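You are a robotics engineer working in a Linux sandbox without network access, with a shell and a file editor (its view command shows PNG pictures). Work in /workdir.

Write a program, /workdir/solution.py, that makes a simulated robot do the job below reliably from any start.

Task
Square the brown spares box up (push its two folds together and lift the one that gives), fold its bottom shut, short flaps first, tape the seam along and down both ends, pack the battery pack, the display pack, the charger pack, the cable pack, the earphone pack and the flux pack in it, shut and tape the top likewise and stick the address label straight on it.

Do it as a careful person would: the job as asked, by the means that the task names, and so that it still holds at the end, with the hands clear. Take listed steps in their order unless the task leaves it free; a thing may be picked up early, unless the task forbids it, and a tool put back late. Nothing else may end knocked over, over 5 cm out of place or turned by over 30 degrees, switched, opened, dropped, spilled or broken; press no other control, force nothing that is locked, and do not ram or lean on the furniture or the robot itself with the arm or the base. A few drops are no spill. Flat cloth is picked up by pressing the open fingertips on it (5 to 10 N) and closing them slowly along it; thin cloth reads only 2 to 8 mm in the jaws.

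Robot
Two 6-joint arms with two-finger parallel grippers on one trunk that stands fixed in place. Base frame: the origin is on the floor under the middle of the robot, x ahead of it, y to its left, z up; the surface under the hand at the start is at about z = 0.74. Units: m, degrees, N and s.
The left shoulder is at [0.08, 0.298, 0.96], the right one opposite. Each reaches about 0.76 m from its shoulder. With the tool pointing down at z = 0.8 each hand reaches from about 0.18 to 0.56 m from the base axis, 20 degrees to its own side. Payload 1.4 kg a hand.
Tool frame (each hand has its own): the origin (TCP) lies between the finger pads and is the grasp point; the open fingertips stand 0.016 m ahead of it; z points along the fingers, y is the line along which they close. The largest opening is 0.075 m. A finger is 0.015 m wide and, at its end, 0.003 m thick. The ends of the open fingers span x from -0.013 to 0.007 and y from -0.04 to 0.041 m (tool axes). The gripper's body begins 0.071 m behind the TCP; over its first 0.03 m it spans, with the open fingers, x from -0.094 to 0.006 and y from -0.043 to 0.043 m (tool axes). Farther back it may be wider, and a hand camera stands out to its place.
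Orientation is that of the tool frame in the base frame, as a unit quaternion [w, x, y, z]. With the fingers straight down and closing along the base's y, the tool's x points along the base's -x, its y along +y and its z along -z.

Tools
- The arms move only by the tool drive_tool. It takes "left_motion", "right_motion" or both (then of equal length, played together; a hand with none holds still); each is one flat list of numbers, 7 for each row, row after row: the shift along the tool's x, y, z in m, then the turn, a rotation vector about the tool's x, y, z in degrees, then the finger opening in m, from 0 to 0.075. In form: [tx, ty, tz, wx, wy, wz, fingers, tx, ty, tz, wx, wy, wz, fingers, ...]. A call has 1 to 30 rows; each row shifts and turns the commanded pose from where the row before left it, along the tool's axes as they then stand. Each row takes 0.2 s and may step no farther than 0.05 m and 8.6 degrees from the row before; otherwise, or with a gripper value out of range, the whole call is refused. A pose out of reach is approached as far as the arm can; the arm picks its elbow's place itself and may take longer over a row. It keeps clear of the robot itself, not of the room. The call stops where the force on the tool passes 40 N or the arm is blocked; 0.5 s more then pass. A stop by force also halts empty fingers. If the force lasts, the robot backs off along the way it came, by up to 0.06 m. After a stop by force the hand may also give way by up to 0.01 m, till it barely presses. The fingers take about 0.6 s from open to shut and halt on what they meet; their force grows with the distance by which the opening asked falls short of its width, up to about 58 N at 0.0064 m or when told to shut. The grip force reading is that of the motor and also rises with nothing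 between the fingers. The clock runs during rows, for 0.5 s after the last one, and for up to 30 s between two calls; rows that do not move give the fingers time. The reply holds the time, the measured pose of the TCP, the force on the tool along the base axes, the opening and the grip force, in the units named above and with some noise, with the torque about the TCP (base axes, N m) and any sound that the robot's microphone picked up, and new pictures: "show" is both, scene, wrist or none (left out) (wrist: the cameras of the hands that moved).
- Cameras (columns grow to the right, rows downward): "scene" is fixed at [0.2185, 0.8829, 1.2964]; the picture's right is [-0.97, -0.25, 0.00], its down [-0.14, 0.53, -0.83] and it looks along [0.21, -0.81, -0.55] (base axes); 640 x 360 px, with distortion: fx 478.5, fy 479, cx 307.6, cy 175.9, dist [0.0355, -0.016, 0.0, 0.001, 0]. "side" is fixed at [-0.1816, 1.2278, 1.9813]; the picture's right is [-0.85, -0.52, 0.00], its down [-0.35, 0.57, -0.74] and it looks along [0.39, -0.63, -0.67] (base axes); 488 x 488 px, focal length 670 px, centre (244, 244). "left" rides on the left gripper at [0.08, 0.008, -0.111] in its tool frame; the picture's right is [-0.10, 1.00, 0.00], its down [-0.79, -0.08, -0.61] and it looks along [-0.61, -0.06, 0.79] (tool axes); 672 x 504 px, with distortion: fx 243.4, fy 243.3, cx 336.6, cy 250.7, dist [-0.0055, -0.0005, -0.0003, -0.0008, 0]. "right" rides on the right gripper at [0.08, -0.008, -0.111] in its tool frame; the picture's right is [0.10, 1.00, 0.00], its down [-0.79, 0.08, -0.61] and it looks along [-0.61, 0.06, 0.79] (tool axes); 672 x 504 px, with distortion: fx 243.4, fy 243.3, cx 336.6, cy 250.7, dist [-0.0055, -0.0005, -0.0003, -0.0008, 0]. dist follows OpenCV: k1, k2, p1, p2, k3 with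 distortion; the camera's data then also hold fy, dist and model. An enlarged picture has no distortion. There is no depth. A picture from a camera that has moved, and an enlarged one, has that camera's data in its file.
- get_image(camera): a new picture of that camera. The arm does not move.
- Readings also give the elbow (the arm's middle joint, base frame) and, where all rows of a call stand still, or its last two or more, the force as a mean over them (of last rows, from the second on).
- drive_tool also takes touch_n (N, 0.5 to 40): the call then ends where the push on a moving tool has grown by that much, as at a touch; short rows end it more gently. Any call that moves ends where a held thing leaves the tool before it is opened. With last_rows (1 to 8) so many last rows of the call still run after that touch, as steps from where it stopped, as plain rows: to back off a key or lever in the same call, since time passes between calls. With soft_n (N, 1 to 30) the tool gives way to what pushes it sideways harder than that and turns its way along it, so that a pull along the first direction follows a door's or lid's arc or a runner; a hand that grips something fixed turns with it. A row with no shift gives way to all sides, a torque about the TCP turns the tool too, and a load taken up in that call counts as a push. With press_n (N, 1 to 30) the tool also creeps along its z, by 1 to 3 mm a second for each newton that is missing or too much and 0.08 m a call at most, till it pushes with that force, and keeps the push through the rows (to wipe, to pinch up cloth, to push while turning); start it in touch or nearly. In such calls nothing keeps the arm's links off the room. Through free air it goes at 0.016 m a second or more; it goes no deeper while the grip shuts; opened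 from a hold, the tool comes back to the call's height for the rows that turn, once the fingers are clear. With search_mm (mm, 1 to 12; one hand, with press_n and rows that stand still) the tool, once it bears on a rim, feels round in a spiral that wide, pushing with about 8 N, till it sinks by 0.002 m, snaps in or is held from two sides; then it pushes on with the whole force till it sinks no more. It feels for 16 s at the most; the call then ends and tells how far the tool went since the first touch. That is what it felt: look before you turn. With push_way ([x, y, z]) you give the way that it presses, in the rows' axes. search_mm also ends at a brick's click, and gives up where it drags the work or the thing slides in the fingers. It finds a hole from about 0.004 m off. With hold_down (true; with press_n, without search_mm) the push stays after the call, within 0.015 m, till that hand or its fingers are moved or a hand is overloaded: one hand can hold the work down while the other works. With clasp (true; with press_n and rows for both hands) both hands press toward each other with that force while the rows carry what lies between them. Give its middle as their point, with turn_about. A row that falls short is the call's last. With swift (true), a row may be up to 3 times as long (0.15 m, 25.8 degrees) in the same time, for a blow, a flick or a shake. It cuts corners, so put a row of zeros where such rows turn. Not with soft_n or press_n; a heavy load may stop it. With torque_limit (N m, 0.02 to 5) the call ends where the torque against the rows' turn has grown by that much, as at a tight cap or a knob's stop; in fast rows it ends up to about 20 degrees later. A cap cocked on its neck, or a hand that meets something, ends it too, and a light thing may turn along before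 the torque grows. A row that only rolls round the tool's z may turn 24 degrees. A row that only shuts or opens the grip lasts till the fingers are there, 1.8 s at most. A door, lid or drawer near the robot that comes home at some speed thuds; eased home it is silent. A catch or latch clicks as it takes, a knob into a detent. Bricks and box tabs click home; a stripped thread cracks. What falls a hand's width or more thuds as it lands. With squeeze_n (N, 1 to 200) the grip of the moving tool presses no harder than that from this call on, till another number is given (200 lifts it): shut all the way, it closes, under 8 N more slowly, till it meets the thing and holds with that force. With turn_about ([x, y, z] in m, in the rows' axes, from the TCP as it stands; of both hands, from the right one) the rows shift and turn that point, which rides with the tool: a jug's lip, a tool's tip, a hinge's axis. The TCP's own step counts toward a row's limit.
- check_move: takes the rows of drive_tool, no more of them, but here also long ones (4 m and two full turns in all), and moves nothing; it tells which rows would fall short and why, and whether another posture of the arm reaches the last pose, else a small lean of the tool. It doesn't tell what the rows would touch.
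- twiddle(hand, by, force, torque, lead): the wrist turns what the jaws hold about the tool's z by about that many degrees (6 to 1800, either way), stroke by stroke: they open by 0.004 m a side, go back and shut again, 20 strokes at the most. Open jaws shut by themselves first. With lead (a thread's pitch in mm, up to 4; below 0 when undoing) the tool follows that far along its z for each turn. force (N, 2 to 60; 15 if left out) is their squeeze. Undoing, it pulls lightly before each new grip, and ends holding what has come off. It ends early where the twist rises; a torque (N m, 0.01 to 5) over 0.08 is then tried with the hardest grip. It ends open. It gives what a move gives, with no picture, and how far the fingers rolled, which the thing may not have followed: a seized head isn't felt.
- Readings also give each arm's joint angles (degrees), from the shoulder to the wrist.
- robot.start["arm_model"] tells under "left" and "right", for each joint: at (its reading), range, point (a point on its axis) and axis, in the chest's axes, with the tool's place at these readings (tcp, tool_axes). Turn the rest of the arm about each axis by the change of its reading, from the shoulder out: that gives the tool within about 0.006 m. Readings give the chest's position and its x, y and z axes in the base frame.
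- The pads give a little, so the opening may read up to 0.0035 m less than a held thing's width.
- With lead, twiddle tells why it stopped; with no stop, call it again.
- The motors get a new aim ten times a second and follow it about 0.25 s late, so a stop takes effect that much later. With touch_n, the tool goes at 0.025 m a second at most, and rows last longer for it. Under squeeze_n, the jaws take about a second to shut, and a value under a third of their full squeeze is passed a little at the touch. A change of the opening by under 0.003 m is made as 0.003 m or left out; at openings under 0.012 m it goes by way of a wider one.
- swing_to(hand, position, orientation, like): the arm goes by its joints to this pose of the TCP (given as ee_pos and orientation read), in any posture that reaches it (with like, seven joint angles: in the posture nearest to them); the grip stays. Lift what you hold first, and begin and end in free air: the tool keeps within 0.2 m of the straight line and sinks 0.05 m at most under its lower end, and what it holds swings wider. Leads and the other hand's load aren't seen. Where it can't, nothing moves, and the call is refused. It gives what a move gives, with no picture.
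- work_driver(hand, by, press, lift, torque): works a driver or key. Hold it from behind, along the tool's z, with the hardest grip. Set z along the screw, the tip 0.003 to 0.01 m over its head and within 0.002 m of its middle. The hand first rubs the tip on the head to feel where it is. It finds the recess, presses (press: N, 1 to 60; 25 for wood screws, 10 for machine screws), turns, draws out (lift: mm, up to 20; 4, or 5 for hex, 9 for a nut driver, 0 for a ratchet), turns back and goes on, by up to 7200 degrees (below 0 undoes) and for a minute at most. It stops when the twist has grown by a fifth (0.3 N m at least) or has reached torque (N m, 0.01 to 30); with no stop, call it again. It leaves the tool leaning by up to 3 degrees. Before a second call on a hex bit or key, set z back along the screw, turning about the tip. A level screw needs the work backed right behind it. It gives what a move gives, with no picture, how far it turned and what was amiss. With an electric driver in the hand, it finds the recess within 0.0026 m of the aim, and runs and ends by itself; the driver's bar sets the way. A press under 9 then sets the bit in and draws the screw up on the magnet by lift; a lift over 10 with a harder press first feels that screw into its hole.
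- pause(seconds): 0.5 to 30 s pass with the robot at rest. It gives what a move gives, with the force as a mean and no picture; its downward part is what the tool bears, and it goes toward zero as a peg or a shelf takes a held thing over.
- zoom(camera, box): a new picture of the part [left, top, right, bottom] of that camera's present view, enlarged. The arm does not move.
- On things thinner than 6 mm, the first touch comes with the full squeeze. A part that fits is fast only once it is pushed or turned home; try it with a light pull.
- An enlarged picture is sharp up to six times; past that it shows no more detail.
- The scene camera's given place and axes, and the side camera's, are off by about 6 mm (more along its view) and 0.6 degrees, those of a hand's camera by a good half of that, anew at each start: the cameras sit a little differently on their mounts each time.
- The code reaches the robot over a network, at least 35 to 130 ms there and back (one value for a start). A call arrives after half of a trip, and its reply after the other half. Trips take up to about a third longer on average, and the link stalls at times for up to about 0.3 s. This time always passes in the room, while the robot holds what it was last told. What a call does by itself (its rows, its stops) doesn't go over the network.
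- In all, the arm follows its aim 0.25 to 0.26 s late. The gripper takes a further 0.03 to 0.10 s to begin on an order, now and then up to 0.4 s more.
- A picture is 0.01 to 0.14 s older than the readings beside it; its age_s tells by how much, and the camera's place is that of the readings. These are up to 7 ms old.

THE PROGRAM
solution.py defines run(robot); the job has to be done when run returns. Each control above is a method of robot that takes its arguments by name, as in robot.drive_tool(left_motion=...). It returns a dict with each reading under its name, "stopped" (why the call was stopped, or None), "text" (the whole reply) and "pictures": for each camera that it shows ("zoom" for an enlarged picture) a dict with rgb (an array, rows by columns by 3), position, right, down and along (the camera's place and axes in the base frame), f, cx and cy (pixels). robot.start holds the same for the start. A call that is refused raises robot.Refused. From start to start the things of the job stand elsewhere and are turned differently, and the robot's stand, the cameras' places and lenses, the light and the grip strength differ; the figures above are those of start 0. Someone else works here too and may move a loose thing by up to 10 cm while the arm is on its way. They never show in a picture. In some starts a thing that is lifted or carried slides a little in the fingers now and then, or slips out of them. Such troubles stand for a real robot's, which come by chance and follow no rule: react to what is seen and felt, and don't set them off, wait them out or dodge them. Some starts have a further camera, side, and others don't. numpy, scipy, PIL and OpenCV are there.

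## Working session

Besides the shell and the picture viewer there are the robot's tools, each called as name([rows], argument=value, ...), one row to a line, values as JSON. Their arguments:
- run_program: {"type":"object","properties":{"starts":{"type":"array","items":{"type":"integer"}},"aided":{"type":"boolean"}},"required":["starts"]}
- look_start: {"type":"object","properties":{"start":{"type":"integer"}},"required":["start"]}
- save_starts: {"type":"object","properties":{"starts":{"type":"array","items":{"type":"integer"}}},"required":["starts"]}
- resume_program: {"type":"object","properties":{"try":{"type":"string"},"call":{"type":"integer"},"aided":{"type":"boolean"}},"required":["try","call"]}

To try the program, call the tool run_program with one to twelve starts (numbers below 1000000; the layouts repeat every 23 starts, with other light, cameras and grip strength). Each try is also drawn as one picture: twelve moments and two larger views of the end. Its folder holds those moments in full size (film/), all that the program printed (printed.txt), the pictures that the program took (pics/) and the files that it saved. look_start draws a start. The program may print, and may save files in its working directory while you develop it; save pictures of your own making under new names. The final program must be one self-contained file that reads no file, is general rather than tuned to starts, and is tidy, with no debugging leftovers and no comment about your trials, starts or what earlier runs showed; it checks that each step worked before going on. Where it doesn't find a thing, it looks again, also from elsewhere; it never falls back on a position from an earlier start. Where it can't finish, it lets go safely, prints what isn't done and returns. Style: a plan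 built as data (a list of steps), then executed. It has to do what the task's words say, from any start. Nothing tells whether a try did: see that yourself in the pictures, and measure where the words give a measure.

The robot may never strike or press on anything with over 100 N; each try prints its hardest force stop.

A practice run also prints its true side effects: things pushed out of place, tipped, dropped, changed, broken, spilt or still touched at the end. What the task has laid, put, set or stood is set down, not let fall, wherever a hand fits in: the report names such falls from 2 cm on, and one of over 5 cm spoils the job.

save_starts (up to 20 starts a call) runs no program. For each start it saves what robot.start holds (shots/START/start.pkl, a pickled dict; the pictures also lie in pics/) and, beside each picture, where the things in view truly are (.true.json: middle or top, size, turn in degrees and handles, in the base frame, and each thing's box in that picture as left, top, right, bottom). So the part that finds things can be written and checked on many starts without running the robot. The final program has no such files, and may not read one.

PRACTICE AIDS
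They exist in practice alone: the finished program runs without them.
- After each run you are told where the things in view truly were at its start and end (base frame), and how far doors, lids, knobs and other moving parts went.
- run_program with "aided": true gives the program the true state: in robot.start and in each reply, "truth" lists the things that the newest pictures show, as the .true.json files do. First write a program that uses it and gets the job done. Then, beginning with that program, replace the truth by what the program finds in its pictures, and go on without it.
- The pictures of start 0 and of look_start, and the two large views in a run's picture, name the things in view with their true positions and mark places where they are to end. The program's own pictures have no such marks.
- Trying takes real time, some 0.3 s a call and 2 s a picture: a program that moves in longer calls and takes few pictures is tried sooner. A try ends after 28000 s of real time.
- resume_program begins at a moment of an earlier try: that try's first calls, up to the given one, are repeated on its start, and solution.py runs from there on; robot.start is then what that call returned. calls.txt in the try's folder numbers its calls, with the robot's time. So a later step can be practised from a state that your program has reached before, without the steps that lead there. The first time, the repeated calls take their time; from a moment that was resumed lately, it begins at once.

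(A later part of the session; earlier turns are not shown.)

```bash
cd /workdir && cat prog/g_gun.py prog/h_tape.py prog/z_plan.py prog/dev.py 2>/dev/null; ls; cat build.py
```

```text
# ---------------------------------------------------------------- handling the tape gun

HANDLE, ROLLER, GUN_WEIGHT = vec(-0.05, -0.019, 0.02), vec(0.1415, -0.0505, 0.029), 4.2
GUN_CORNERS = np.array([(x, y, z) for x, y in ((-0.154, -0.018), (0.154, -0.055), (0.039, 0.063)) for z in (0, 0.055)])
Grip = namedtuple('Grip', 'way tilt slide depth', defaults=(0, 0, 0))
Grip.__doc__ = 'How the handle lies in the hand; way is 1 with the camera over the roll, -1 with it over the butt.'
TURNING, TAPING = Grip(-1, 0, -0.01, 0.005), Grip(1, 8)


def in_hand(grip):
    """The gun's axes and origin in the tool's frame."""
    axes = frame(sin(grip.tilt) * X - cos(grip.tilt) * Z, grip.way * X).T
    return axes, -axes @ (HANDLE + vec(grip.slide, 0, grip.depth))


def gun_goal(grip, place, axes, point):
    """The goal that brings a point of the gun to a place, with the gun turned to these axes."""
    own, origin = in_hand(grip)
    return Goal(place, axes @ own.T, None, None, origin + own @ point)


def gun_lying(grip, pose):
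    axes = rotation(pose[2] * Z)
    return gun_goal(grip, level(pose, TABLE) + axes @ HANDLE, axes, HANDLE)


def holds_gun(job):
    return 0.016 < job.right.width < 0.028


def bear(job, grip):
    """Allows for the gun's weight and size in the right hand, or for none."""
    job.grip, job.right.load, job.right.bulk = grip, None, HULL
    if grip:
        axes, origin = in_hand(grip)
        job.right.load, job.right.bulk = (GUN_WEIGHT, origin + axes @ vec(0.035, 0, 0.029)), np.vstack([HULL, origin + GUN_CORNERS @ axes.T])


def check_grip(job):
    """Measures from the hub of the roll how the gun lies in the hand now."""
    view, (place, axes) = job.picture(job.right), job.right.chain(job.right.angles)[2:]

    def hub(tilt, slide, depth, aside):
        own, origin = in_hand(Grip(1, tilt, slide, depth))
        return [place + (origin + (GUN_SHAPE[1] + aside * Y) @ own.T) @ axes.T]

    fit = align([view], hub, (*job.grip[1:], 0), (10, 0.01, 0.002, 0.002), scarlet, (60, 40, 22, 14, 8, 5, 3, 3))
    log('grip', fit[:4], job.right.width)
    if not holds_gun(job) or fit.share < 0.5:
        raise Trouble('the tape gun has slipped')
    bear(job, Grip(1, *fit.values[:3]))


def locate_gun(job):
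    job.gun = job.sight(job.right, GUN_SHAPE, scarlet, job.gun, range(-180, 180, 8), GRID[..., 0] > 0)
    log('gun', job.gun, DEV['T']['red tape gun']['centre'], DEV['T']['red tape gun']['yaw'])
    return job.gun


def take_gun(job, grip):
    body, arm = job.body, job.right
    for _ in range(4):
        goal = gun_lying(grip, locate_gun(job))._replace(opening=0.05)
        if job.hover({arm: goal}) and body.move({arm: raised(goal, 0.07)}):
            fit = align([job.picture(arm)], lambda *pose: placed(GUN_SHAPE, *pose), job.gun, (0.01, 0.01, 2), scarlet)
            log('close', fit[:4])
            if fit.share > 0.45 and norm((fit.values - job.gun)[:2]) < 0.012:
                goal = gun_lying(grip, fit.values)._replace(opening=0.05)
                if body.move({arm: raised(goal, 0.035)}) and body.move({arm: goal}, 0.01) and body.grip(arm, 0, squeeze_n=200) and holds_gun(job):
                    rep('grip', arm)
                    bear(job, grip)
                    body.move({arm: raised(goal, 0.11)._replace(opening=0)}, 0.02)
                    rep('lifted', arm)
                    if holds_gun(job):
                        return
        bear(job, None)
        body.grip(arm, 0.05)
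        job.rise(arm)
    raise Trouble('the tape gun does not stay in the hand')


def lay_gun(job, pose):
    body, arm, goal = job.body, job.right, gun_lying(job.grip, pose)
    body.swing({arm: arm.solve(raised(goal, 0.11))}, 0.83)
    body.move({arm: raised(goal, 0.035)}, 0.02)
    body.move({arm: raised(goal, 0.002)}, 0.008)
    bear(job, None)
    body.move({arm: raised(goal, -0.001)}, rows=3)
    rep('down', arm)
    body.grip(arm, 0.05)
    body.move({arm: raised(goal, 0.08)}, 0.02)
    job.gun = pose
    job.rise(arm)


def gun_berth(job):
    """A pose for the gun, clear of the box's places, in which the hand can take it either way round."""
    boxes = [solid for pose in (CROSSWISE, FOR_TAPE) for solid in placed(tube(90, [0] * 8), *site(job, *pose))]
    room = distance_to(footprint(boxes, 0.012) | (job.fixed & (job.depth > 0)))
    outline = np.concatenate([patch(-0.15, -0.04, -0.048, 0.012), patch(0, 0.148, -0.055, -0.015), disc(0.039, 0.0075, 0.048, 0, 0)[:24]])
    places, choices = GRID[25:130:2, 35:160:2].reshape(-1, 3), []
    for yaw in [*range(-130, -25, 10), *range(40, 135, 10)]:
        gap = sample(room, cells(places[:, None] + outline @ rotation(-yaw * Z))).min(1)
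        support = sample(job.depth.astype(np.float32), cells(places[:, None] + 0.03 * heading(yaw)))[:, 0]
        cost = np.linalg.norm(places - level(job.gun, 0), axis=1) + abs(yaw) / 1000 - 20 * np.minimum(gap, 0.035) - 20 * np.minimum(support, 0.07)
        choices += [(cost[k], *places[k, :2], yaw) for k in np.flatnonzero((gap > 0.008) & (support > 0.045))]
    for _, *pose in sorted(choices):
        goals = [raised(gun_lying(grip, vec(*pose)), height) for grip in (TAPING, TURNING) for height in (0, 0.11)]
        if all(reachable(job.right, goal, 7) and job.right.hull(job.right.solve(goal))[:, 1].min() > job.wall + 0.035 for goal in goals):
            return vec(*pose)
    raise Trouble('there is no room to turn the tape gun')


def turn_gun(job):
    """Lays the gun so that the hand can take it the way round that taping needs."""
    job.home, job.berth = locate_gun(job), gun_berth(job)
    log('berth', job.berth)
    take_gun(job, TURNING)
    lay_gun(job, job.berth)


def return_gun(job):
    for _ in range(3):
        take_gun(job, TURNING)
        lay_gun(job, job.home)
        miss = locate_gun(job) - job.home
        if norm(miss[:2]) < 0.025 and abs(wrap(miss[2])) < 15:
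            return
    raise Trouble('the tape gun is not back in its place')


# ---------------------------------------------------------------- taping

END, ROLLER_RADIUS, LEG = LENGTH / 2 + CARD, 0.012, 0.056


def press_down(job, goal, stages):
    """Presses the left hand on the box by stages of (height, force, opening), without letting it wander."""
    trim = np.zeros(3)
    for height, force, opening in stages:
        pressing = raised(goal, height)._replace(opening=opening, force=trim - force * Z)
        job.body.play({job.left: [pressing] * 2})
        trim = trim + 0.6 * job.left.force_for((goal.place - job.left.at()) * FLAT)
        rep('press', job.left); peek()
    return pressing


def hold_seam(job):
    """Shuts both long flaps with the left hand's two fingers."""
    middle, u, _ = rim(job, 0.003)
    goal = Goal(middle - 0.02 * u, frame(u - Z, -u), 0.07)
    peek('swung')
    job.hover({job.left: goal})
    peek('hover')
    job.body.move({job.left: raised(goal, 0.04)}, 0.012)
    peek('low')
    return press_down(job, goal, [(0.03, 2, 0.07), (0.02, 7, 0.06), (0.01, 12, 0.05), (0, 16, 0.044), (0, 22, 0.044)])


def hold_beside(job):
    """Moves the left hand off the seam and holds the box down beside it."""
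    (middle, u, v), body, left = rim(job, 0.003), job.body, job.left
    goal, here = Goal(middle - 0.01 * u + 0.058 * v, frame(0.45 * u - Z - 0.55 * v, -u), 0), left.goal()
    body.move({left: here}, rows=2)
    body.move({left: raised(here, 0.015)})
    body.move({left: raised(goal, 0.015)})
    body.move({left: raised(goal, 0.002)}, rows=2)
    return press_down(job, goal, [(0, force, 0) for force in (3, 9, 18)])


class Roller:
    """Leads the gun's roller round the box, with a set force against it and learnt forces along and across the seam.

    A place is (along, up) from the middle of the seam. The side is 0 on the first end wall, 90 on top, 180 on the last.
    """

    def __init__(self, job):
        self.job, self.hold = job, None
        self.middle, self.u, self.v = rim(job, 0.003)
        self.effort, self.bias, self.ripped = np.zeros(2), np.zeros(3), False

    def goal(self, along, up, lean):
        x, y = sin(lean) * self.u - cos(lean) * Z, sin(lean) * Z + cos(lean) * self.u
        return gun_goal(self.job.grip, self.middle + along * self.u + up * Z, np.column_stack([x, y, cross(x, y)]), ROLLER)

    def at(self):
        return (self.job.right.at(self.goal(0, 0, 0).point) - self.middle) @ np.column_stack([self.u, Z])

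    def glide(self, path, lean, pull):
        """Takes the roller round an edge without touching it, against the pull of the tape alone."""
        force = pull @ np.array([self.u, Z]) + self.bias
        self.job.body.play({self.job.right: [self.goal(*place, lean)._replace(force=force) for place in path]})
        log('glide', (self.at() * 1000).round(), (np.array(path[-1]) * 1000).round(), 'rip' * self.job.body.heard('rip'))

    def step(self, along, up, side, lean, force, free=False, gain=0.6):
        job, goal = self.job, self.goal(along, up, lean)
        normal, ways = cos(side) * self.u + sin(side) * Z, np.array([cos(side) * Z - sin(side) * self.u, self.v])
        if not free:
            goal = shifted(goal, normal * np.clip((job.right.at(goal.point) - goal.place) @ normal, -0.012, 0.012))
        job.body.play({job.right: [goal._replace(force=self.effort @ ways - force * normal)], job.left: [self.hold]})
        miss = ways @ (goal.place - job.right.at(goal.point))
        log(f'side {side} lean {lean:.0f} at', (self.at() * 1000).round(), 'miss', (miss * 1000).round(), 'N', force, self.effort.round(1), 'rip' * job.body.heard('rip'))
        self.effort = np.clip(self.effort + gain * ways @ job.right.force_for(miss @ ways, goal.point), -5, 5)
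        self.ripped |= job.body.heard('rip')
        if not holds_gun(job):
            raise Trouble('the tape gun has slipped')


def lay_first_leg(job, roller):
    """Sticks the tape's end on the first end wall and rolls up it. Tells where the roller runs on that wall."""
    wall = END + ROLLER_RADIUS
    job.body.move({job.right: roller.goal(wall + 0.02, -LEG, 0)}, 0.015)
    check_grip(job); gunrep(roller)
    for gap in (0.014, 0.009, 0.004):
        roller.step(wall + gap, -LEG, 0, 0, 0, free=True)
    roller.bias = roller.effort[0] * Z + roller.effort[1] * roller.v
    for force in (2, 4):
        roller.step(wall - 0.006, -LEG, 0, 0, force, gain=0)
    gunrep(roller)
    for up in np.arange(0.005 - LEG, -0.009, 0.005):
        roller.step(wall, up, 0, 0, 5)
    check_grip(job); gunrep(roller)
    if not roller.ripped:
        raise Trouble('the tape does not stick')
    return roller.at()[0]


def lay_seam(job, roller, wall):
    """Rolls round the first edge and along the seam. Tells how high the roller runs at its end."""
    roller.glide([(wall, -0.01), (wall, -0.002), (wall, 0.006), (wall, 0.014), (wall - 0.002, 0.02)], 0, vec(0, 0.4))
    roller.glide([(wall - 0.009, 0.022), (wall - 0.017, 0.022), (wall - 0.025, 0.02), (wall - 0.031, 0.016)], 0, vec(-0.4, 0))
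    roller.effort[0] = 0.4
    for k, along in enumerate(np.arange(wall - 0.034, 0.035, -0.008)):
        roller.step(along, ROLLER_RADIUS, 90, k / 2, min(2 + 1.5 * k, 5))
    gunrep(roller)
    roller.hold = hold_beside(job)
    for k, along in enumerate(np.arange(0.028, -0.1, -0.01)):
        if k % 6 == 0:
            check_grip(job); gunrep(roller)
        roller.step(along, ROLLER_RADIUS, 90, np.interp(along, (-0.092, 0.03), (61, 5)), 5)
    return roller.at()[1]


def lay_last_leg(job, roller, wall, top):
    """Rolls round the last edge, with little force past the step in it, and down the wall. Then the blade cuts."""
    roller.step(wall + 0.026, top, 90, 61, 3)
    roller.bias = roller.effort[1] * roller.v
    roller.glide([(wall + inset, top + 0.001) for inset in (0.022, 0.014, 0.006, -0.002, -0.007)], 61, vec(-roller.effort[0], 0))
    roller.glide([(wall - gap, top - drop) for gap, drop in ((0.008, 0.007), (0.008, 0.015), (0.006, 0.023), (0.003, 0.03))], 61, vec(0, -0.4))
    gunrep(roller); zoom(roller.middle - 0.1 * roller.u, 0.1)
    roller.effort[0] = 0.4
    for k, drop in enumerate(np.linspace(0.032, LEG + ROLLER_RADIUS, 8)):
        roller.step(wall, top - drop, 180, np.interp(k, (3, 7), (61, 55)), min(2 + 1.5 * k, 5))
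    check_grip(job); gunrep(roller)
    for lean in np.arange(50, 24, -4):
        roller.step(wall, top - LEG - ROLLER_RADIUS, 180, lean, 5)
        if job.body.heard('snap'):
            return lean
    raise Trouble('the tape is not cut')


def tape(job):
    body, left, right, roller = job.body, job.left, job.right, Roller(job)
    job.park(left)
    take_gun(job, TAPING)
    check_grip(job)
    body.swing({right: right.solve(roller.goal(0.2, 0.01, 0))}, 0.84)
    roller.hold = hold_seam(job)
    wall = lay_first_leg(job, roller)
    top = lay_seam(job, roller, wall)
    lean = lay_last_leg(job, roller, wall - 2 * (END + ROLLER_RADIUS), top)
    along, up = roller.at()
    body.move({right: roller.goal(along - 0.022, up, lean)}, rows=3)
    body.move({right: roller.goal(along - 0.022, 0.04, lean)})
    gunrep(roller); zoom(roller.middle - 0.1 * roller.u, 0.1)
    body.move({left: left.goal()}, rows=2)
    body.move({left: raised(left.goal(), 0.04)})
    job.park(left)
    body.move({right: roller.goal(0.1, 0.05, 10)})
    body.move({right: roller.goal(0.2, 0.01, 0)})
    lay_gun(job, job.berth)
    job.flaps[:4] = 90
    locate_box(job)


PLAN = [
    ('find the box', calibrate),
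    ('find the other things', survey),
    ('move the packs out of the way', make_room),
    ('square the box up', square_up),
    ('stand it bottom up', stand_up),
    ('fold the short bottom flaps', fold_short_flaps),
    ('lay the tape gun ready', turn_gun),
    ('turn the box for taping', shove, *FOR_TAPE),
    ('fold the long bottom flaps', fold_long_flaps),
    ('tape the bottom', tape),
]


def run(robot):
    job = Job(robot)
    for name, step, *arguments in PLAN:
        step(job, *arguments)


# ======== development only
import pickle, json, base64, zlib, traceback, time
np.set_printoptions(suppress=True, precision=4, linewidth=220)
DEV = dict(n=0, T={}, job=None)
def fmt(a):
    if isinstance(a, (float, np.floating)): return f'{a:.4g}'
    if isinstance(a, (tuple, list)): return '(' + ' '.join(map(fmt, a)) + ')'
    if isinstance(a, np.ndarray): return '[' + ' '.join(fmt(x) for x in a) + ']'
    return str(a)
def log(*a):
    with open('log.txt', 'a') as f: f.write(f"[{DEV['n']}] " + ' '.join(map(fmt, a)) + '\n')
def note(r):
    for t in r.get('truth') or []: DEV['T'][t['name'].replace('brown spares ', '')] = dict(t, n=DEV['n'])
def state(fresh=4):
    T = {k: v for k, v in DEV['T'].items() if v['n'] > DEV['n'] - fresh}; t = T.get('box', {})
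    N = {k.replace('back', 'kack'): v['now'] for k, v in T.items() if 'now' in v}
    th = [v if 'kack' not in k else round(180 - v, 1) for k, v in N.items() if 'wall' in k]
    c = ''
    if t and t['tilt'] > 80:
        o = [vec(*T[k]['centre']) for k in ('box left wall', 'box back wall', 'box right wall') if k in T]; f = vec(*t['centre']); v = cross(Z, heading(t['yaw']))
        if o and th: s = np.sign((o[0] - f) @ v); c = f + 0.077 * v * s + 0.075 * cos(th[0]) * heading(t['yaw'])
    return f"T: c={fmt(c)} front={t.get('centre')} yaw={t.get('yaw')} tilt={t.get('tilt')} th={th[:1]} " + ' '.join(f"{''.join(w[0] for w in k.split()[1:3]).upper()}={v:.0f}" for k, v in sorted(N.items()) if 'flap' in k and abs(v) > 2)
def peek(tag='', cams=('scene', 'side')):
    if not DEV['T']: return
    b = DEV['job'].body
    for c in cams:
        if c in DEV['cams']: b.call('get_image', camera=c)
    log(tag, state(len(cams)))
def rep(tag, *arms):
    for a in arms or DEV['job'].arms:
        log(tag, a.name[0], 'tip', a.at().round(3), 'e', ((a.at() - a.goal().place) * 1000).round(), 'F', DEV['job'].body.reply[a.name + '_force'], 'g', a.width)
def zoom(p, half=0.15, cam='scene'):
    P = DEV['cams'].get(cam)
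    if P is None: return
    hh, w = (360, 640) if cam == 'scene' else (488, 488)
    d = np.array(p) - P['position']; z = d @ P['along']; u = P['cx'] + P['f'] * (d @ P['right']) / z; v = P['cy'] + P['f'] * (d @ P['down']) / z
    a = min(max(P['f'] * half / z, w / 12), w / 2 - 1); b = a * hh / w; u = np.clip(u, a, w - a); v = np.clip(v, b, hh - b)
    DEV['job'].body.call('zoom', camera=cam, box=[int(u - a), int(v - b), int(u + a), int(v + b)])
_call = Body.call
def call(self, control, **a):
    DEV['n'] += 1; r = _call(self, control, **a); note(r)
    if control != 'zoom':
        ex = [l for l in r['text'].split('\n') if not l.startswith(('left', 'right', 'chest', 'clock', 'taken', 'stops so far', 'heard: rip'))]
        if ex: log('TEXT', ex)
    for c, P in (r.get('pictures') or {}).items():
        P = dict(P, cam=a.get('camera', c), zoom=control == 'zoom', n=DEV['n'], truth=r.get('truth'), arms={m.name: {k: v for k, v in m.__dict__.items()} for m in self.arms})
        P['jpg'] = cv2.imencode('.png', P.pop('rgb'), [cv2.IMWRITE_PNG_COMPRESSION, 1])[1]
        with open('shots.pkl', 'ab') as f: pickle.dump(P, f)
    return r
Body.call = call
_play = Body.play
def play(self, paths):
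    for arm, path in paths.items():
        m = [arm.margin(g) for g in path]
        if min(m) < -0.5: log('REACH', arm.name, traceback.extract_stack()[-3].name, traceback.extract_stack()[-2].name, int(np.argmin(m)), len(m), round(min(m)), arm.solve(path[int(np.argmin(m))]).round())
    return _play(self, paths)
Body.play = play
def plain(x):
    if isinstance(x, Arm): return ('ARM', x.name)
    if isinstance(x, tuple) and hasattr(x, '_fields'): return ('NT', type(x).__name__, [plain(y) for y in x])
    if isinstance(x, dict): return {k: plain(v) for k, v in x.items()}
    if isinstance(x, list): return [plain(v) for v in x]
    if hasattr(x, '__dict__') and type(x).__name__ in globals(): return ('OBJ', type(x).__name__, plain(x.__dict__))
    return x
def rich(x, job):
    if isinstance(x, tuple) and x and isinstance(x[0], str):
        if x[0] == 'ARM': return getattr(job, x[1])
        if x[0] == 'NT': return globals()[x[1]](*[rich(y, job) for y in x[2]])
        if x[0] == 'OBJ': o = object.__new__(globals()[x[1]]); o.__dict__.update(rich(x[2], job)); return o
    if isinstance(x, dict): return {k: rich(v, job) for k, v in x.items()}
    if isinstance(x, list): return [rich(v, job) for v in x]
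    return x
def checkpoint(job, k):
    S = dict(k=k, n=DEV['n'], T=DEV['T'], cams=DEV['cams'], arms=[a.__dict__ for a in job.arms], reply={k: v for k, v in job.body.reply.items() if k not in ('pictures', 'truth', 'arm_model')},
             job=plain({k: v for k, v in job.__dict__.items() if k not in ('body', 'left', 'right', 'arms', 'stock', 'survey')}))
    with open('state.txt', 'a') as f: f.write(f"{k} {DEV['n']} {base64.b64encode(zlib.compress(pickle.dumps(S))).decode()}\n")
_Job = Job.__init__
def init(job, robot):
    S = RESUME and pickle.loads(zlib.decompress(base64.b64decode(RESUME)))
    if S: robot.start.update(S['reply'])
    _Job(job, robot); DEV['job'] = job; DEV['first'] = 0
    if S:
        for a, d in zip(job.arms, S['arms']): a.__dict__.update(d)
        job.__dict__.update(rich(S['job'], job)); DEV.update(n=S['n'], T=S['T'], cams=S['cams'], first=S['k'])
    else:
        DEV['cams'] = {c: {k: v for k, v in P.items() if k != 'rgb'} for c, P in robot.start['pictures'].items() if c in ('scene', 'side')}; note(robot.start)
Job.__init__ = init
def watched(k, name, step):
    def go(job, *a):
        if k < DEV['first'] or k >= LAST: return
        checkpoint(job, k); log(f'==== {k} {name}  clock', job.body.reply['clock']); t = time.process_time()
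        try: out = step(job, *a)
        except Trouble as e: log('TROUBLE', e); peek(); raise
        except Exception as e: log(traceback.format_exc()[-700:]); raise Trouble('CRASH ' + repr(e))
        log('done', state(), 'cpu', time.process_time() - t)
        if k + 1 == min(LAST, len(PLAN)): checkpoint(job, k + 1)
        return out
    return go
PLAN[:] = [(s[0], watched(k, s[0], s[1]), *s[2:]) for k, s in enumerate(PLAN)]
_run = run
def run(robot):
    try: _run(robot)
    except Trouble as e: print('TROUBLE', e)
def gunrep(r):
    if not DEV['T']: return
    job = DEV['job']; job.body.call('get_image', camera='side' if 'side' in DEV['cams'] else 'scene'); t = DEV['T']['red tape gun']
    if t['n'] < DEV['n']: job.body.call('get_image', camera='right'); t = DEV['T']['red tape gun']
    A, o = in_hand(job.grip); B = np.column_stack([r.u, r.v, Z]); bx = DEV['T']['box']
    w = heading(bx['yaw'] + 90); shift = level(vec(*bx['centre']) + 0.077 * w * np.sign((r.middle - bx['centre']) @ w) - r.middle, 0)
    e = [((vec(*p) - shift - job.right.at(o + A @ q)) @ B * 1000).round() for p, q in ((t['centre'], vec(0, 0, 0.029)), (t['handles'][0], vec(-0.094, -0.018, 0.029)))]
    log('GUN', 'centre', e[0], 'handle', e[1], 'roller~', (e[0] + 1.5 * (e[0] - e[1])).round(), 'box shift', (shift @ B * 1000).round()[:2], bx['yaw'], bx['tilt'], DEV['n'] - bx['n'])
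build.py
exp
lg.sh
mk.py
mk.sh
pics
prog
runs
shots
solution.py
src
start0
tmp
#!/usr/bin/env python3
"""build.py [-r RUN START STEP] [-l LAST] [extra.py]"""
import sys,glob
a=sys.argv[1:]; res=None; last=999; extra=''
while a:
    if a[0]=='-r':
        d=f'runs/{int(a[1]):03d}_start{a[2]}'; k,n,res=[l.split() for l in open(d+'/state.txt') if l.split()[0]==a[3]][-1]; print('try',d[5:],'call',n); a=a[4:]
    elif a[0]=='-l': last=int(a[1]); a=a[2:]
    else: extra+=open(a[0]).read(); a=a[1:]
src=''.join(open(f).read() for f in sorted(glob.glob('prog/?_*.py')))
open('solution.py','w').write(src+extra+f'\nRESUME={res!r}\nLAST={last}\n'+open('prog/dev.py').read())
compile(open('solution.py').read(),'solution.py','exec')
```

```bash
cd /workdir && cat prog/b_see.py prog/c_job.py
```

```text
# ---------------------------------------------------------------- pictures

COLUMNS, ROWS = 672, 504
LENS = vec(0.08, 0.008, -0.111)
JITTER = vec(0.25, 0.25, 0.25, 0.001, 0.001, 0.001)
Fit = namedtuple('Fit', 'values spread share count shifts')


def hidden(pixels, opening):
    """Whether these pixels of a hand camera may be covered by its own gripper."""
    k = opening / OPEN
    half = np.interp(pixels[..., 1], (194, 195, 320, 365, 430, ROWS), (-1, 10 + 68 * k, 100 + 90 * k, 110 + 85 * k, 160, 100))
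    aside = np.abs(pixels[..., 0] - 338)
    return (aside < half) & ((aside > 60 * k - 11) | (pixels[..., 1] > 322))


def sample(image, pixels):
    pixels = pixels.astype(np.float32)
    return cv2.remap(image, pixels[..., 0], pixels[..., 1], cv2.INTER_LINEAR)


def ramp(value, zero, one):
    return np.clip((value - zero) * (1 / (one - zero)), 0, 1)


class View:
    """A picture of a hand camera, and where it was taken."""

    def __init__(self, arm, picture):
        self.arm, self.reading = arm, arm.reading
        self.lens = picture['f'], picture.get('fy', picture['f']), picture['cx'], picture['cy'], *picture.get('dist', [0] * 4)[:4]
        place, axes = arm.ideal().chain(arm.reading)[2:]
        self.mount = axes.T @ (picture['position'] - place), axes.T @ np.column_stack([picture[k] for k in ('right', 'down', 'along')])
        self.rgb = np.array(picture['rgb'], np.uint8)
        r, g, b = cv2.split(np.log(cv2.GaussianBlur(self.rgb.astype(np.float32), (0, 0), 0.8) + 4))
        self.logs = np.stack([r - g, g - b, np.maximum(np.maximum(r, g), b)])
        self.clear = (~hidden(np.stack(np.meshgrid(range(COLUMNS), range(ROWS)), -1), arm.width)).astype(np.uint8)
        self.shift = np.zeros(6)
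        self.place = self.axes = self.basis = None
        self.locate()

    def tints(self):
        """How much redder, yellower and lighter than the table each pixel is, as logarithms."""
        return self.logs - self.arm.cast.astype(np.float32)[:, None, None]

    def tints_at(self, points):
        tints, visible = self.spread_out(cv2.merge(list(self.tints())), points)
        return tints[visible].T

    def locate(self):
        """Sets the camera's pose from the arm's calibration, and how that pose depends on it."""
        errors = self.arm.errors
        points, lines, place, axes = self.arm.chain(self.reading + errors[:6])
        self.place = place + axes @ (self.mount[0] + errors[9:12])
        self.axes = axes @ rotation(errors[6:9]) @ self.mount[1]
        one, none = np.eye(3), np.zeros((3, 3))
        swings = (np.radians(np.cross(about, self.place - at)).T for about, at in ((lines, points), (one, points[0])))
        self.basis = np.block([[np.transpose(lines), axes, none, one, none], [next(swings), none, axes, next(swings), one]])

    def project(self, points, shift=None):
        shift = self.shift if shift is None else shift
        d = (points - self.place - shift[3:]) @ (rotation(shift[:3]) @ self.axes)
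        fx, fy, cx, cy, k1, k2, p1, p2 = self.lens
        x, y = (d[..., k] / np.maximum(d[..., 2], 0.01) for k in (0, 1))
        r = np.minimum(x * x + y * y, 4)
        k = 1 + k1 * r + k2 * r * r
        return np.stack([cx + fx * (x * k + 2 * p1 * x * y + p2 * (r + 2 * x * x)),
                         cy + fy * (y * k + p1 * (r + 2 * y * y) + 2 * p2 * x * y)], -1)

    def outline(self, pixels, spacing):
        """Points on the outline of projected convex solids, each a mix of two corners, and their normals."""
        mask = np.zeros((2 * ROWS, 2 * COLUMNS), np.uint8)
        found, first = [np.zeros((0, 5))], 0
        for corners in pixels:
            hull = cv2.convexHull(corners.astype(np.float32), returnPoints=False)[:, 0]
            cv2.fillConvexPoly(mask, np.round(np.clip(corners[hull], -3000, 3000) * 16).astype(np.int32), 1, shift=3)
            for i, j in zip(hull, np.roll(hull, -1)):
                side = corners[j] - corners[i]
                count = round(min(norm(side), 900) / spacing)
                found += [[(first + i, first + j, (k + 0.5) / count, side[1] / norm(side), -side[0] / norm(side))] for k in range(count)]
            first += len(corners)
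        found = np.concatenate(found)
        if len(found):
            at, normals = mix(np.concatenate(pixels), found), found[:, 3:]
            filled = [sample(mask, 2 * (at + k * normals)[None])[0] > 0 for k in (-3, 1.2, 5)]
            framed = (at > 6).all(1) & (at < (COLUMNS - 7, ROWS - 7)).all(1)
            found = found[filled[0] & ~filled[1] & ~filled[2] & framed & (sample(self.clear, at[None])[0] > 0)]
        return found

    def seek(self, member, at, normals, reach):
        """How far along each normal a thing's colour ends, and how sure that is."""
        steps = np.arange(-reach - 4, reach + 4.1, 0.5)
        pixels, side = at[:, None] + steps[:, None] * normals[:, None], normals[:, None, ::-1] * (1.3, -1.3)
        inside, rgb = (sum(sample(image, pixels + k * side) / np.float32(3) for k in (-1, 0, 1)) for image in (member, self.rgb))
        band, clear = cv2.blur(inside, (6, 1)), sample(self.clear, pixels)
        score = np.roll(band, 5, 1) * (1 - np.roll(band, -5, 1)) * np.roll(clear, -6, 1) * np.roll(clear, 6, 1)
        score = (score * np.exp(-0.25 * (steps / reach) ** 2))[:, 8:-8]
        slope, index = np.sum((np.roll(rgb, 1, 1) - np.roll(rgb, -1, 1)) ** 2, 2), np.arange(len(steps))
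        peak = (slope * (np.abs(index - 8 - score.argmax(1)[:, None]) <= 4)).argmax(1)
        slope = slope * (np.abs(index - peak[:, None]) <= 2) + 1e-6
        return slope @ steps / slope.sum(1), score.max(1)

    def spread_out(self, image, points):
        """The image's values at a grid of points in the room, and whether each is in view."""
        pixels = self.project(points)
        return sample(image, pixels), (sample(self.clear, pixels) > 0) & ((points - self.place) @ self.axes[:, 2] > 0.02)


def mix(corners, found):
    return corners[found[:, 0].astype(int)] * (1 - found[:, 2:3]) + corners[found[:, 1].astype(int)] * found[:, 2:3]


def align(views, model, guess, spread, colour, reaches=(22, 14, 8, 5, 3, 3), learn=False, spacing=7):
    """Fits the values of a model made of convex solids to the outline of its colour in the views.

    The cameras may shift within the doubt of the arms' calibration; with learn, that is updated.
    """
    guess, spread, n, m = vec(*guess), vec(*spread), len(guess), len(DOUBT)
    arms = list(dict.fromkeys(view.arm for view in views))
    size = n + m * len(arms) + 6 * len(views)
    maps = np.zeros((len(views), n + 6, size))
    for k, view in enumerate(views):
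        a, b = n + m * arms.index(view.arm), n + m * len(arms) + 6 * k
        maps[k, :n, :n], maps[k, n:, a:a + m], maps[k, n:, b:b + 6] = np.diag(spread), view.basis @ view.arm.doubt, np.diag(JITTER)
    members, state, nudges = [colour(*view.tints()) for view in views], np.zeros(size), np.concatenate([spread, JITTER]) * 1e-3
    for reach in reaches:
        values = guess + spread * state[:n]
        solids = model(*values)
        corners = [np.concatenate(solids)] + [np.concatenate(model(*(values + d))) for d in np.diag(nudges[:n])]
        slopes, misses, sure = [np.zeros((0, size))], [[]], [[]]
        for view, member, own in zip(views, members, maps):
            shift = own[n:] @ state
            pixels = [view.project(c, shift) for c in corners] + [view.project(corners[0], shift + d) for d in np.diag(nudges[n:])]
            found = view.outline(np.split(pixels[0], np.cumsum([len(s) for s in solids])[:-1]), spacing)
            if len(found):
                offset, score = view.seek(member, mix(pixels[0], found), found[:, 3:], reach)
                slope = np.array([(mix(p - pixels[0], found) * found[:, 3:]).sum(1) for p in pixels[1:]]).T / nudges
                slopes, misses, sure = slopes + [slope @ own], misses + [-offset], sure + [score]
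        slopes, misses, sure = np.concatenate(slopes), np.concatenate(misses), np.concatenate(sure) > 0.35
        change = np.zeros(size)
        for k in range(8):
            weights = sure / (1 + ((misses + slopes @ change) / max(reach * 0.8 ** k / 2, 0.8)) ** 2) ** 2 / (2 + reach ** 2 / 4)
            normal = slopes.T @ (slopes * weights[:, None]) + np.eye(size)
            change = -np.linalg.solve(normal, slopes.T @ (weights * misses) + state)
        state = state + change
    good, left = sure & (np.abs(misses + slopes @ change) < 1.6), np.linalg.inv(normal)
    if learn:
        for k, arm in enumerate(arms):
            part = slice(n + m * k, n + m * k + m)
            arm.correct(arm.doubt @ state[part], arm.doubt @ np.linalg.cholesky(left[part, part]))
        for view, shift in zip(views, state[n + m * len(arms):].reshape(-1, 6) * JITTER):
            view.shift = shift
            view.locate()
    return Fit(guess + spread * state[:n], spread * np.sqrt(np.diag(left)[:n]), good.sum() / max(len(good), 1), good.sum(), maps[:, n:] @ state)


class Viewpoints:
    """A stock of postures of one arm, above the table and on its own side, to look from."""

    def __init__(self, arm):
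        angles = np.random.default_rng(0).uniform((-25, -25, 45, -10, 40, -110), (60, 80, 150, 82, 140, 110), (120000, 6))
        hull, (places, axes) = arm.hull(angles), arm.forward(angles, LENS * (1, arm.side, 1))
        low, high, wrist = (hull * (1, arm.side, 1)).min(1), hull.max(1), arm.chain(angles)[0][3]
        safe = (low > (0.17, 0.03, LOW_CLEAR)).all(1) & (low[:, 2] < 1.17) & (high[:, 0] < 0.54) & (axes[:, 2, 2] < -0.6)
        safe &= (hull[..., 1].min(1) > -0.37) & (wrist[:, 1] > -0.31) & (wrist[:, 1] * arm.side > 0.07)
        mount = np.column_stack([(-0.1 * arm.side, 1, 0), (-0.79, -0.08 * arm.side, -0.61), (-0.61, -0.06 * arm.side, 0.79)])
        self.arm, self.angles, self.places, self.axes, self.low = arm, angles[safe], places[safe], axes[safe] @ mount, low[safe, 2]

    def missed(self, points):
        """For each posture, the share of the points that its camera would not see."""
        d = (points[None] - self.places[:, None]) @ self.axes
        pixels = (336, 251) + 243 * d[..., :2] / np.maximum(d[..., 2:], 0.01)
        framed = (pixels > 25).all(2) & (pixels < (COLUMNS - 25, ROWS - 25)).all(2)
        return 1 - (framed & ~hidden(pixels + (0, 18), self.arm.opening + 0.012) & ~hidden(pixels, 0)).mean(1)

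    def best(self, points, floor, stand=None, avoid=()):
        """A near posture that shows the points, from about this stand and unlike the ones to avoid."""
        cost = 20 * self.missed(points) + np.abs(self.angles - self.arm.wanted).max(1) / 150 + 100 * (self.low < floor)
        cost += 4 * np.linalg.norm(self.places - points.mean(0), axis=1)
        if stand is not None:
            cost += 8 * np.linalg.norm(self.places - stand, axis=1)
        for angles in avoid:
            cost += 4 * np.exp(-np.sum(((self.angles - angles) / (15, 25, 30, 25, 30, 70)) ** 2, 1) / 2)
        return self.angles[cost.argmin()]


# ---------------------------------------------------------------- shapes and colours

LENGTH, WIDTH, HALF, FLAP, CARD = 0.22, 0.15, 0.048, 0.076, 0.004
CUBE = np.array([(i, j, k) for i in (0, 1) for j in (0, 1) for k in (0, 1)], float)


def block(corner, a, b, c):
    return corner + CUBE @ np.array([a, b, c])


def tube(shear, flaps):
    """Walls and flaps: x along the length, z toward the end with the first four of the eight flaps."""
    x, y = X * LENGTH / 2, heading(shear) * WIDTH / 2
    corners, solids = [-x - y, x - y, x + y, y - x], []
    for k in range(4):
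        p, q = corners[k], corners[(k + 1) % 4]
        along = unit(q - p)
        out, half, slot = cross(along, Z), HALF - CARD * (k % 2), 0.001 + 0.003 * (k % 2)
        solids.append(block(p - half * Z, q - p, out * CARD, 2 * half * Z))
        for end, fold in ((Z, flaps[k]), (-Z, flaps[4 + k])):
            face = out * cos(fold) + end * sin(fold)
            solids.append(block(p + slot * along + half * end + (out - face) * CARD / 2, q - p - 2 * slot * along,
                                face * CARD, (end * cos(fold) - out * sin(fold)) * FLAP))
    return np.array(solids)


def lying_tube(x, y, yaw, shear):
    u = heading(yaw)
    return tube(shear, [0] * 8) @ np.array([u, Z, cross(u, Z)]) + vec(x, y, TABLE + CARD + WIDTH / 2 * sin(shear))


CARD_TINT, GRIPPER_TINT = vec(0.163, 0.165, -0.3), vec(-0.04, -0.12, -1.5)


def brown(red, yellow, light):
    return ramp(red + yellow, 0.1, 0.22) * ramp(red, 0.02, 0.09) * ramp(red + yellow, 0.8, 0.6)


def cream(red, yellow, light):
    return ramp(cv2.magnitude(red, yellow), 0.1, 0.05) * ramp(light, -0.8, -0.5)


def blue(red, yellow, light):
    return ramp(yellow, -0.18, -0.3) * ramp(red, -0.06, -0.14)


def black(red, yellow, light):
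    return ramp(light, -0.45, -0.8) * ramp(cv2.magnitude(red + 0.05, yellow + 0.12), 0.25, 0.15)


def white(red, yellow, light):
    return ramp(cv2.magnitude(red + 0.05, yellow + 0.15), 0.1, 0.05) * ramp(light, -0.5, -0.2)


def orange(red, yellow, light):
    return ramp(red, 0.18, 0.28) * ramp(yellow, 0, 0.15) * ramp(yellow / np.maximum(red, 0.1), 3, 2)


def green(red, yellow, light):
    return ramp(red, -0.1, -0.2) * ramp(yellow, -0.24, -0.14)


def purple(red, yellow, light):
    return ramp(yellow, -0.18, -0.3) * ramp(red, -0.07, -0.01)


def scarlet(red, yellow, light):
    return ramp(red - np.maximum(yellow, 0), 0.15, 0.4)


def printed(colour):
    """A colour together with the white print on it."""
    def both(red, yellow, light):
        return np.maximum(colour(red, yellow, light), ramp(cv2.magnitude(red, yellow), 0.07, 0.13) * (1 - brown(red, yellow, light)) * ramp(light, -0.9, -0.6))
    return both


Pack = namedtuple('Pack', 'width length height colour')
PACKS = {'battery': Pack(0.05, 0.07, 0.022, blue), 'display': Pack(0.05, 0.068, 0.024, black),
         'charger': Pack(0.046, 0.06, 0.036, white), 'cable': Pack(0.042, 0.072, 0.028, orange),
         'earphone': Pack(0.048, 0.056, 0.03, green), 'flux': Pack(0.042, 0.042, 0.032, purple)}


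def placed(solids, x, y, yaw, z=TABLE):
    return [solid @ rotation(-yaw * Z) + vec(x, y, z) for solid in solids]


def brick(x0, x1, y0, y1, z0, z1):
    return block(vec(x0, y0, z0), (x1 - x0) * X, (y1 - y0) * Y, (z1 - z0) * Z)


def disc(x, y, radius, z0, z1):
    return np.array([vec(x, y, z) + radius * heading(yaw) for z in (z0, z1) for yaw in range(0, 360, 15)])


def pack_shape(pack):
    """Only the top of the white pack differs enough from the table."""
    return [brick(-pack.width / 2, pack.width / 2, -pack.length / 2, pack.length / 2, (pack.height - 0.001) * (pack.colour is white), pack.height)]


GUN_SHAPE = [np.vstack([brick(-0.149, -0.021, -0.03, -0.008, 0.017, 0.041), brick(-0.149, -0.021, -0.026, -0.012, 0.013, 0.045)]),
             disc(0.039, 0.0083, 0.038, 0.054, 0.055)]
GUN_OUTLINE = [GUN_SHAPE[0], disc(0.039, 0.0075, 0.055, 0, 0.055), brick(-0.02, 0.154, -0.063, -0.005, 0, 0.055)]
LABEL_SHAPE = [brick(-0.0382, 0.0382, -0.0574, 0.0574, 0.0755, 0.0758)]

CELL = 0.004
GRID = np.stack(np.meshgrid(np.arange(0.1, 0.9, CELL), np.arange(-0.7, 0.75, CELL), 0.0, indexing='ij'), -1)[:, :, 0]


def plan_view(views, colour, z):
    """The mean of a colour over the views, on a level plane."""
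    total = seen = 0
    for view in views:
        values, visible = view.spread_out(colour(*view.tints()), GRID + z * Z)
        weight = visible * ramp(np.linalg.norm(GRID + z * Z - view.place, axis=2) / (view.place[2] - z), 3.5, 1.5)
        total, seen = total + values * weight, seen + weight
    return (total / np.maximum(seen, 0.3)).astype(np.float32)


def cells(points):
    """Places as the columns and rows of a plan view."""
    return (np.asarray(points)[..., :2] - GRID[0, 0, :2])[..., ::-1] / CELL


def cell_of(point):
    return tuple(np.clip(np.round(cells(point)[::-1]).astype(int), 0, np.array(GRID.shape[:2]) - 1))


def distance_to(mask):
    return cv2.distanceTransform((~mask).astype(np.uint8), cv2.DIST_L2, 5) * CELL


def range_from(point):
    return np.linalg.norm(GRID - level(point, 0), axis=2)


def footprint(solids, margin=0.0, shape=GRID.shape[:2]):
    """The cells of a plan view that lie under the solids."""
    mask = np.zeros(shape, np.uint8)
    for solid in solids:
        cv2.fillConvexPoly(mask, cv2.convexHull(np.round(cells(solid) * 8).astype(np.int32)), 1, shift=3)
    return distance_to(mask > 0) <= margin


def route(toll, prize, start):
    """The cheapest way from the start, with a toll for each cell passed and a price for ending there."""
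    far, toll = prize.astype(np.float32), toll.astype(np.float32)
    for _ in range(250):
        for kernel, length in ((cv2.MORPH_CROSS, 1), (cv2.MORPH_RECT, 1.42)):
            far = np.minimum(far, cv2.erode(far, cv2.getStructuringElement(kernel, (3, 3))) + toll * np.float32(length))
    way = [cell_of(start)]
    while far[way[-1]] < prize[way[-1]] - 0.1 and len(way) < 400:
        i, j = way[-1]
        way.append(min(((i + a, j + b) for a in (-1, 0, 1) for b in (-1, 0, 1) if a or b),
                       key=lambda cell: far[cell] + toll[i, j] * np.hypot(cell[0] - i, cell[1] - j)))
    return np.array([GRID[cell] for cell in way])


def find_shape(image, shape, yaws):
    """The place and yaw at which a shape stands out most in a plan view, and how much."""
    half, best = int(np.linalg.norm(np.concatenate(shape) * FLAT, axis=1).max() / CELL) + 6, (-1,)
    for yaw in yaws:
        inner, outer = (footprint(placed(shape, *GRID[half, half, :2], yaw), margin, (2 * half + 1,) * 2) for margin in (0, 0.016))
        rim = outer & ~inner
        score = cv2.filter2D(image, -1, inner / inner.sum() - 0.6 * rim / rim.sum(), borderType=cv2.BORDER_CONSTANT)
        cell = np.unravel_index(score.argmax(), score.shape)
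        best = max(best, (score[cell], *GRID[cell][:2], yaw))
    return vec(*best[1:]), best[0]


def find_edge(image, places, inward, half):
    """The one of these places where a straight edge of the image's bright part lies, and the way inward."""
    def contrast(line):
        place, way = line
        points = place + np.linspace(-half, half, 80)[:, None] * cross(Z, way)
        return np.diff(sample(image, cells([points - 0.008 * way, points + 0.008 * way])), axis=0).sum()
    return max(((place, heading(inward + turn)) for place in places for turn in range(-10, 11)), key=contrast)


def patch(x0, x1, y0, y1, z=TABLE):
    return np.array([(x, y, z) for x in np.linspace(x0, x1, 4) for y in np.linspace(y0, y1, 4)])


# ---------------------------------------------------------------- the job


class Job:
    """What is known about the things on the table, and the ways to look at them."""

    def __init__(self, robot):
        self.body = Body(robot)
        self.left, self.right = self.arms = self.body.arms
        self.stock = {arm: Viewpoints(arm) for arm in self.arms}
        self.survey = []
        self.box = self.middle = None
        self.floor = LOW_CLEAR

    def box_outline(self):
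        return list(lying_tube(*self.box)) if self.middle is None else placed(tube(self.box[3], self.flaps), *self.box[:3], self.middle)

    def picture(self, arm):
        return View(arm, self.body.call('get_image', camera=arm.name)['pictures'][arm.name])

    def look(self, targets, avoid=(), floor=None):
        """Takes each hand to where it sees its points, and a picture there."""
        floor = floor or self.floor
        self.body.rise(*targets, height=floor + 0.01)
        self.body.swing({arm: self.stock[arm].best(points, floor, avoid=[view.reading for view in avoid if view.arm is arm])
                         for arm, points in targets.items()}, floor)
        return [self.picture(arm) for arm in targets]

    def hover(self, goals):
        return self.body.hover(goals, self.floor + 0.01)

    def rise(self, *arms):
        return self.body.rise(*arms, height=self.floor + 0.01)

    def park(self, *arms):
        """Takes the hands up and out to their own sides."""
        if arms:
            self.hover({arm: Goal(vec(0.3, 0.28 * arm.side, 0.98), frame(0.35 * X - Z, -X)) for arm in arms})

    def sight(self, arm, shape, colour, pose, yaws, region):
        """Looks at a thing where it was last seen, and farther round if it is not there."""
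        views = []
        for reach in (0.04, 0.13, 0.13, 0.3):
            around = patch(-reach, reach, -reach, reach) + level(pose, 0)
            for _ in range(2):
                views += self.look({arm: around}, views)
            found = find(views, shape, colour, region & (range_from(pose) < reach + 0.16), yaws)
            if found is not None:
                return found
        raise Trouble('it is not where it was')


def balance(views, measure, tint):
    """Sets each camera's colour cast so that what is measured in its views has this tint, as a rule."""
    for arm in {view.arm for view in views}:
        arm.cast = arm.cast + np.median(np.hstack([measure(view).reshape(3, -1) for view in views if view.arm is arm]), 1) - tint


def find(views, shape, colour, region, yaws):
    """The place and yaw of a thing that lies on the table within the region, or None."""
    low, high = np.concatenate(shape).min(0), np.concatenate(shape).max(0)
    body = printed(colour) if low[2] == 0 else colour
    image = plan_view(views, body, TABLE + high[2]) * region
    if body is not colour:
        tinted = cv2.GaussianBlur(plan_view(views, colour, TABLE + high[2] / 2), (0, 0), 0.015 / CELL)
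        image = image * plan_view(views, body, TABLE + 0.003) * ramp(tinted, 0.05, 0.25)
    for _ in range(3):
        guess, score = find_shape(image, shape, yaws)
        turns = (0, 90) if 0 < abs((high - low) @ (X - Y)) < 0.035 else (0,)
        fit = max((align(views, lambda *pose: placed(shape, *pose), guess + turn * Z, (0.015, 0.015, 20), body, (20, 14, 8, 5, 3, 3), spacing=4)
                   for turn in turns), key=lambda fit: fit.share)
        log('find', colour.__name__, guess, score, fit.values, fit.share, fit.count)
        if score > 0.15 and fit.share > 0.6 and fit.count > 15:
            return fit.values
        image = image * ~footprint(placed(shape, *guess), 0.01)
    return None


def calibrate(job):
    """Finds the flat box, and from many views of it the errors of the joints and camera mounts."""
    for arm in job.arms:
        arm.opening = 0
    views, middle = [], patch(0.2, 0.66, -0.26, 0.3)
    for _ in range(2):
        views += job.look({arm: middle for arm in job.arms}, views, CLEAR)
    balance(views, lambda view: view.tints()[:, 440:500, 300:400], GRIPPER_TINT)
    rough = find_shape(plan_view(views, brown, TABLE + 0.008), lying_tube(0, 0, 0, 2), range(-150, 30, 4))[0]
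    fit = align(views, lying_tube, (*rough, 2), (0.02, 0.02, 5, 0.01), brown, (30, 22, 14, 8, 5, 3, 3))
    log('rough', rough, fit[:4])
    corners = lying_tube(*fit.values).reshape(-1, 3)
    corners = corners[cv2.convexHull(corners[:, :2].astype(np.float32), returnPoints=False)[:, 0]]
    for k in range(10):
        ends = {arm: corners[corners[:, 1] * arm.side > fit.values[1] * arm.side] for arm in job.arms}
        views += job.look({arm: corners if k < 5 else ends[arm] for arm in job.arms}, views)
    inside = placed([patch(-0.15, 0.15, -0.09, 0.09, 0.008)], *fit.values[:3])[0][None]
    balance(views, lambda view: view.tints_at(inside), CARD_TINT)
    fit = align(views, lying_tube, fit.values, (0.02, 0.02, 5, 0.01), brown, (30, 22, 14, 8, 5))
    fit = align(views, lying_tube, fit.values, (1e-4, 1e-4, 0.02, 0.01), brown, (30, 22, 14, 8, 5, 3, 3), learn=True)
    log('fine', fit[:4])
    job.survey, job.box = views, fit.values


def fixtures(job, top):
    """The cells that are off the table or under something that is not to be moved."""
    movable = [placed(pack_shape(PACKS[name]), *pose)[0] for name, pose in job.packs.items()]
    taken = (top < 0.6) & ~footprint([*movable, *lying_tube(*job.box), *placed(GUN_OUTLINE, *job.gun)], 0.025) & job.table
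    return ~job.table | (GRID[..., 1] > 0.6) | (cv2.morphologyEx(taken.astype(np.uint8), cv2.MORPH_OPEN, np.ones((11, 11))) > 0)


def survey(job):
    """Looks over the table till its edges, the tape gun, the label and all packs are found."""
    views, sides = [], {job.left: patch(0.2, 0.75, 0.05, 0.6), job.right: patch(0.22, 0.78, -0.5, 0)}
    for _ in range(3):
        for _ in range(3):
            views += job.look(sides, views, CLEAR)
        seen = job.survey + views
        top = plan_view(seen, cream, TABLE)
        near, way = find_edge(top, [vec(x, 0, 0) for x in np.arange(0.11, 0.48, 0.002)], 0, 0.42)
        side, left = find_edge(top, [near + 0.3 * way + y * Y for y in np.arange(-0.64, -0.3, 0.002)], 90, 0.27)
        job.edge, job.wall, job.depth = near[0], side[1], (GRID - near) @ way
        job.table = (job.depth > 0) & (job.depth < 0.65) & ((GRID - side) @ left > 0)
        job.gun = find(seen, GUN_SHAPE, scarlet, job.table & (GRID[..., 1] < 0.1), range(-180, 180, 8))
        job.label = find(seen, LABEL_SHAPE, white, job.table & (GRID[..., 1] < job.wall + 0.26), range(-180, 0, 10))
        if job.gun is not None and job.label is not None:
            job.loose = job.table & (job.depth < 0.5) & (GRID[..., 1] > job.wall + 0.25) & (GRID[..., 1] < 0.66)
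            job.loose &= ~footprint(placed(GUN_SHAPE, *job.gun), 0.04)
            job.packs = {name: find(seen, pack_shape(pack), pack.colour, job.loose, range(0, 180, 15)) for name, pack in PACKS.items()}
            log('survey', job.edge, job.wall, job.gun, job.label, job.packs)
            if all(pose is not None for pose in job.packs.values()):
                job.fixed = fixtures(job, top)
                return
        job.survey = []
    raise Trouble('the tape gun, the label or a pack was not found')
```

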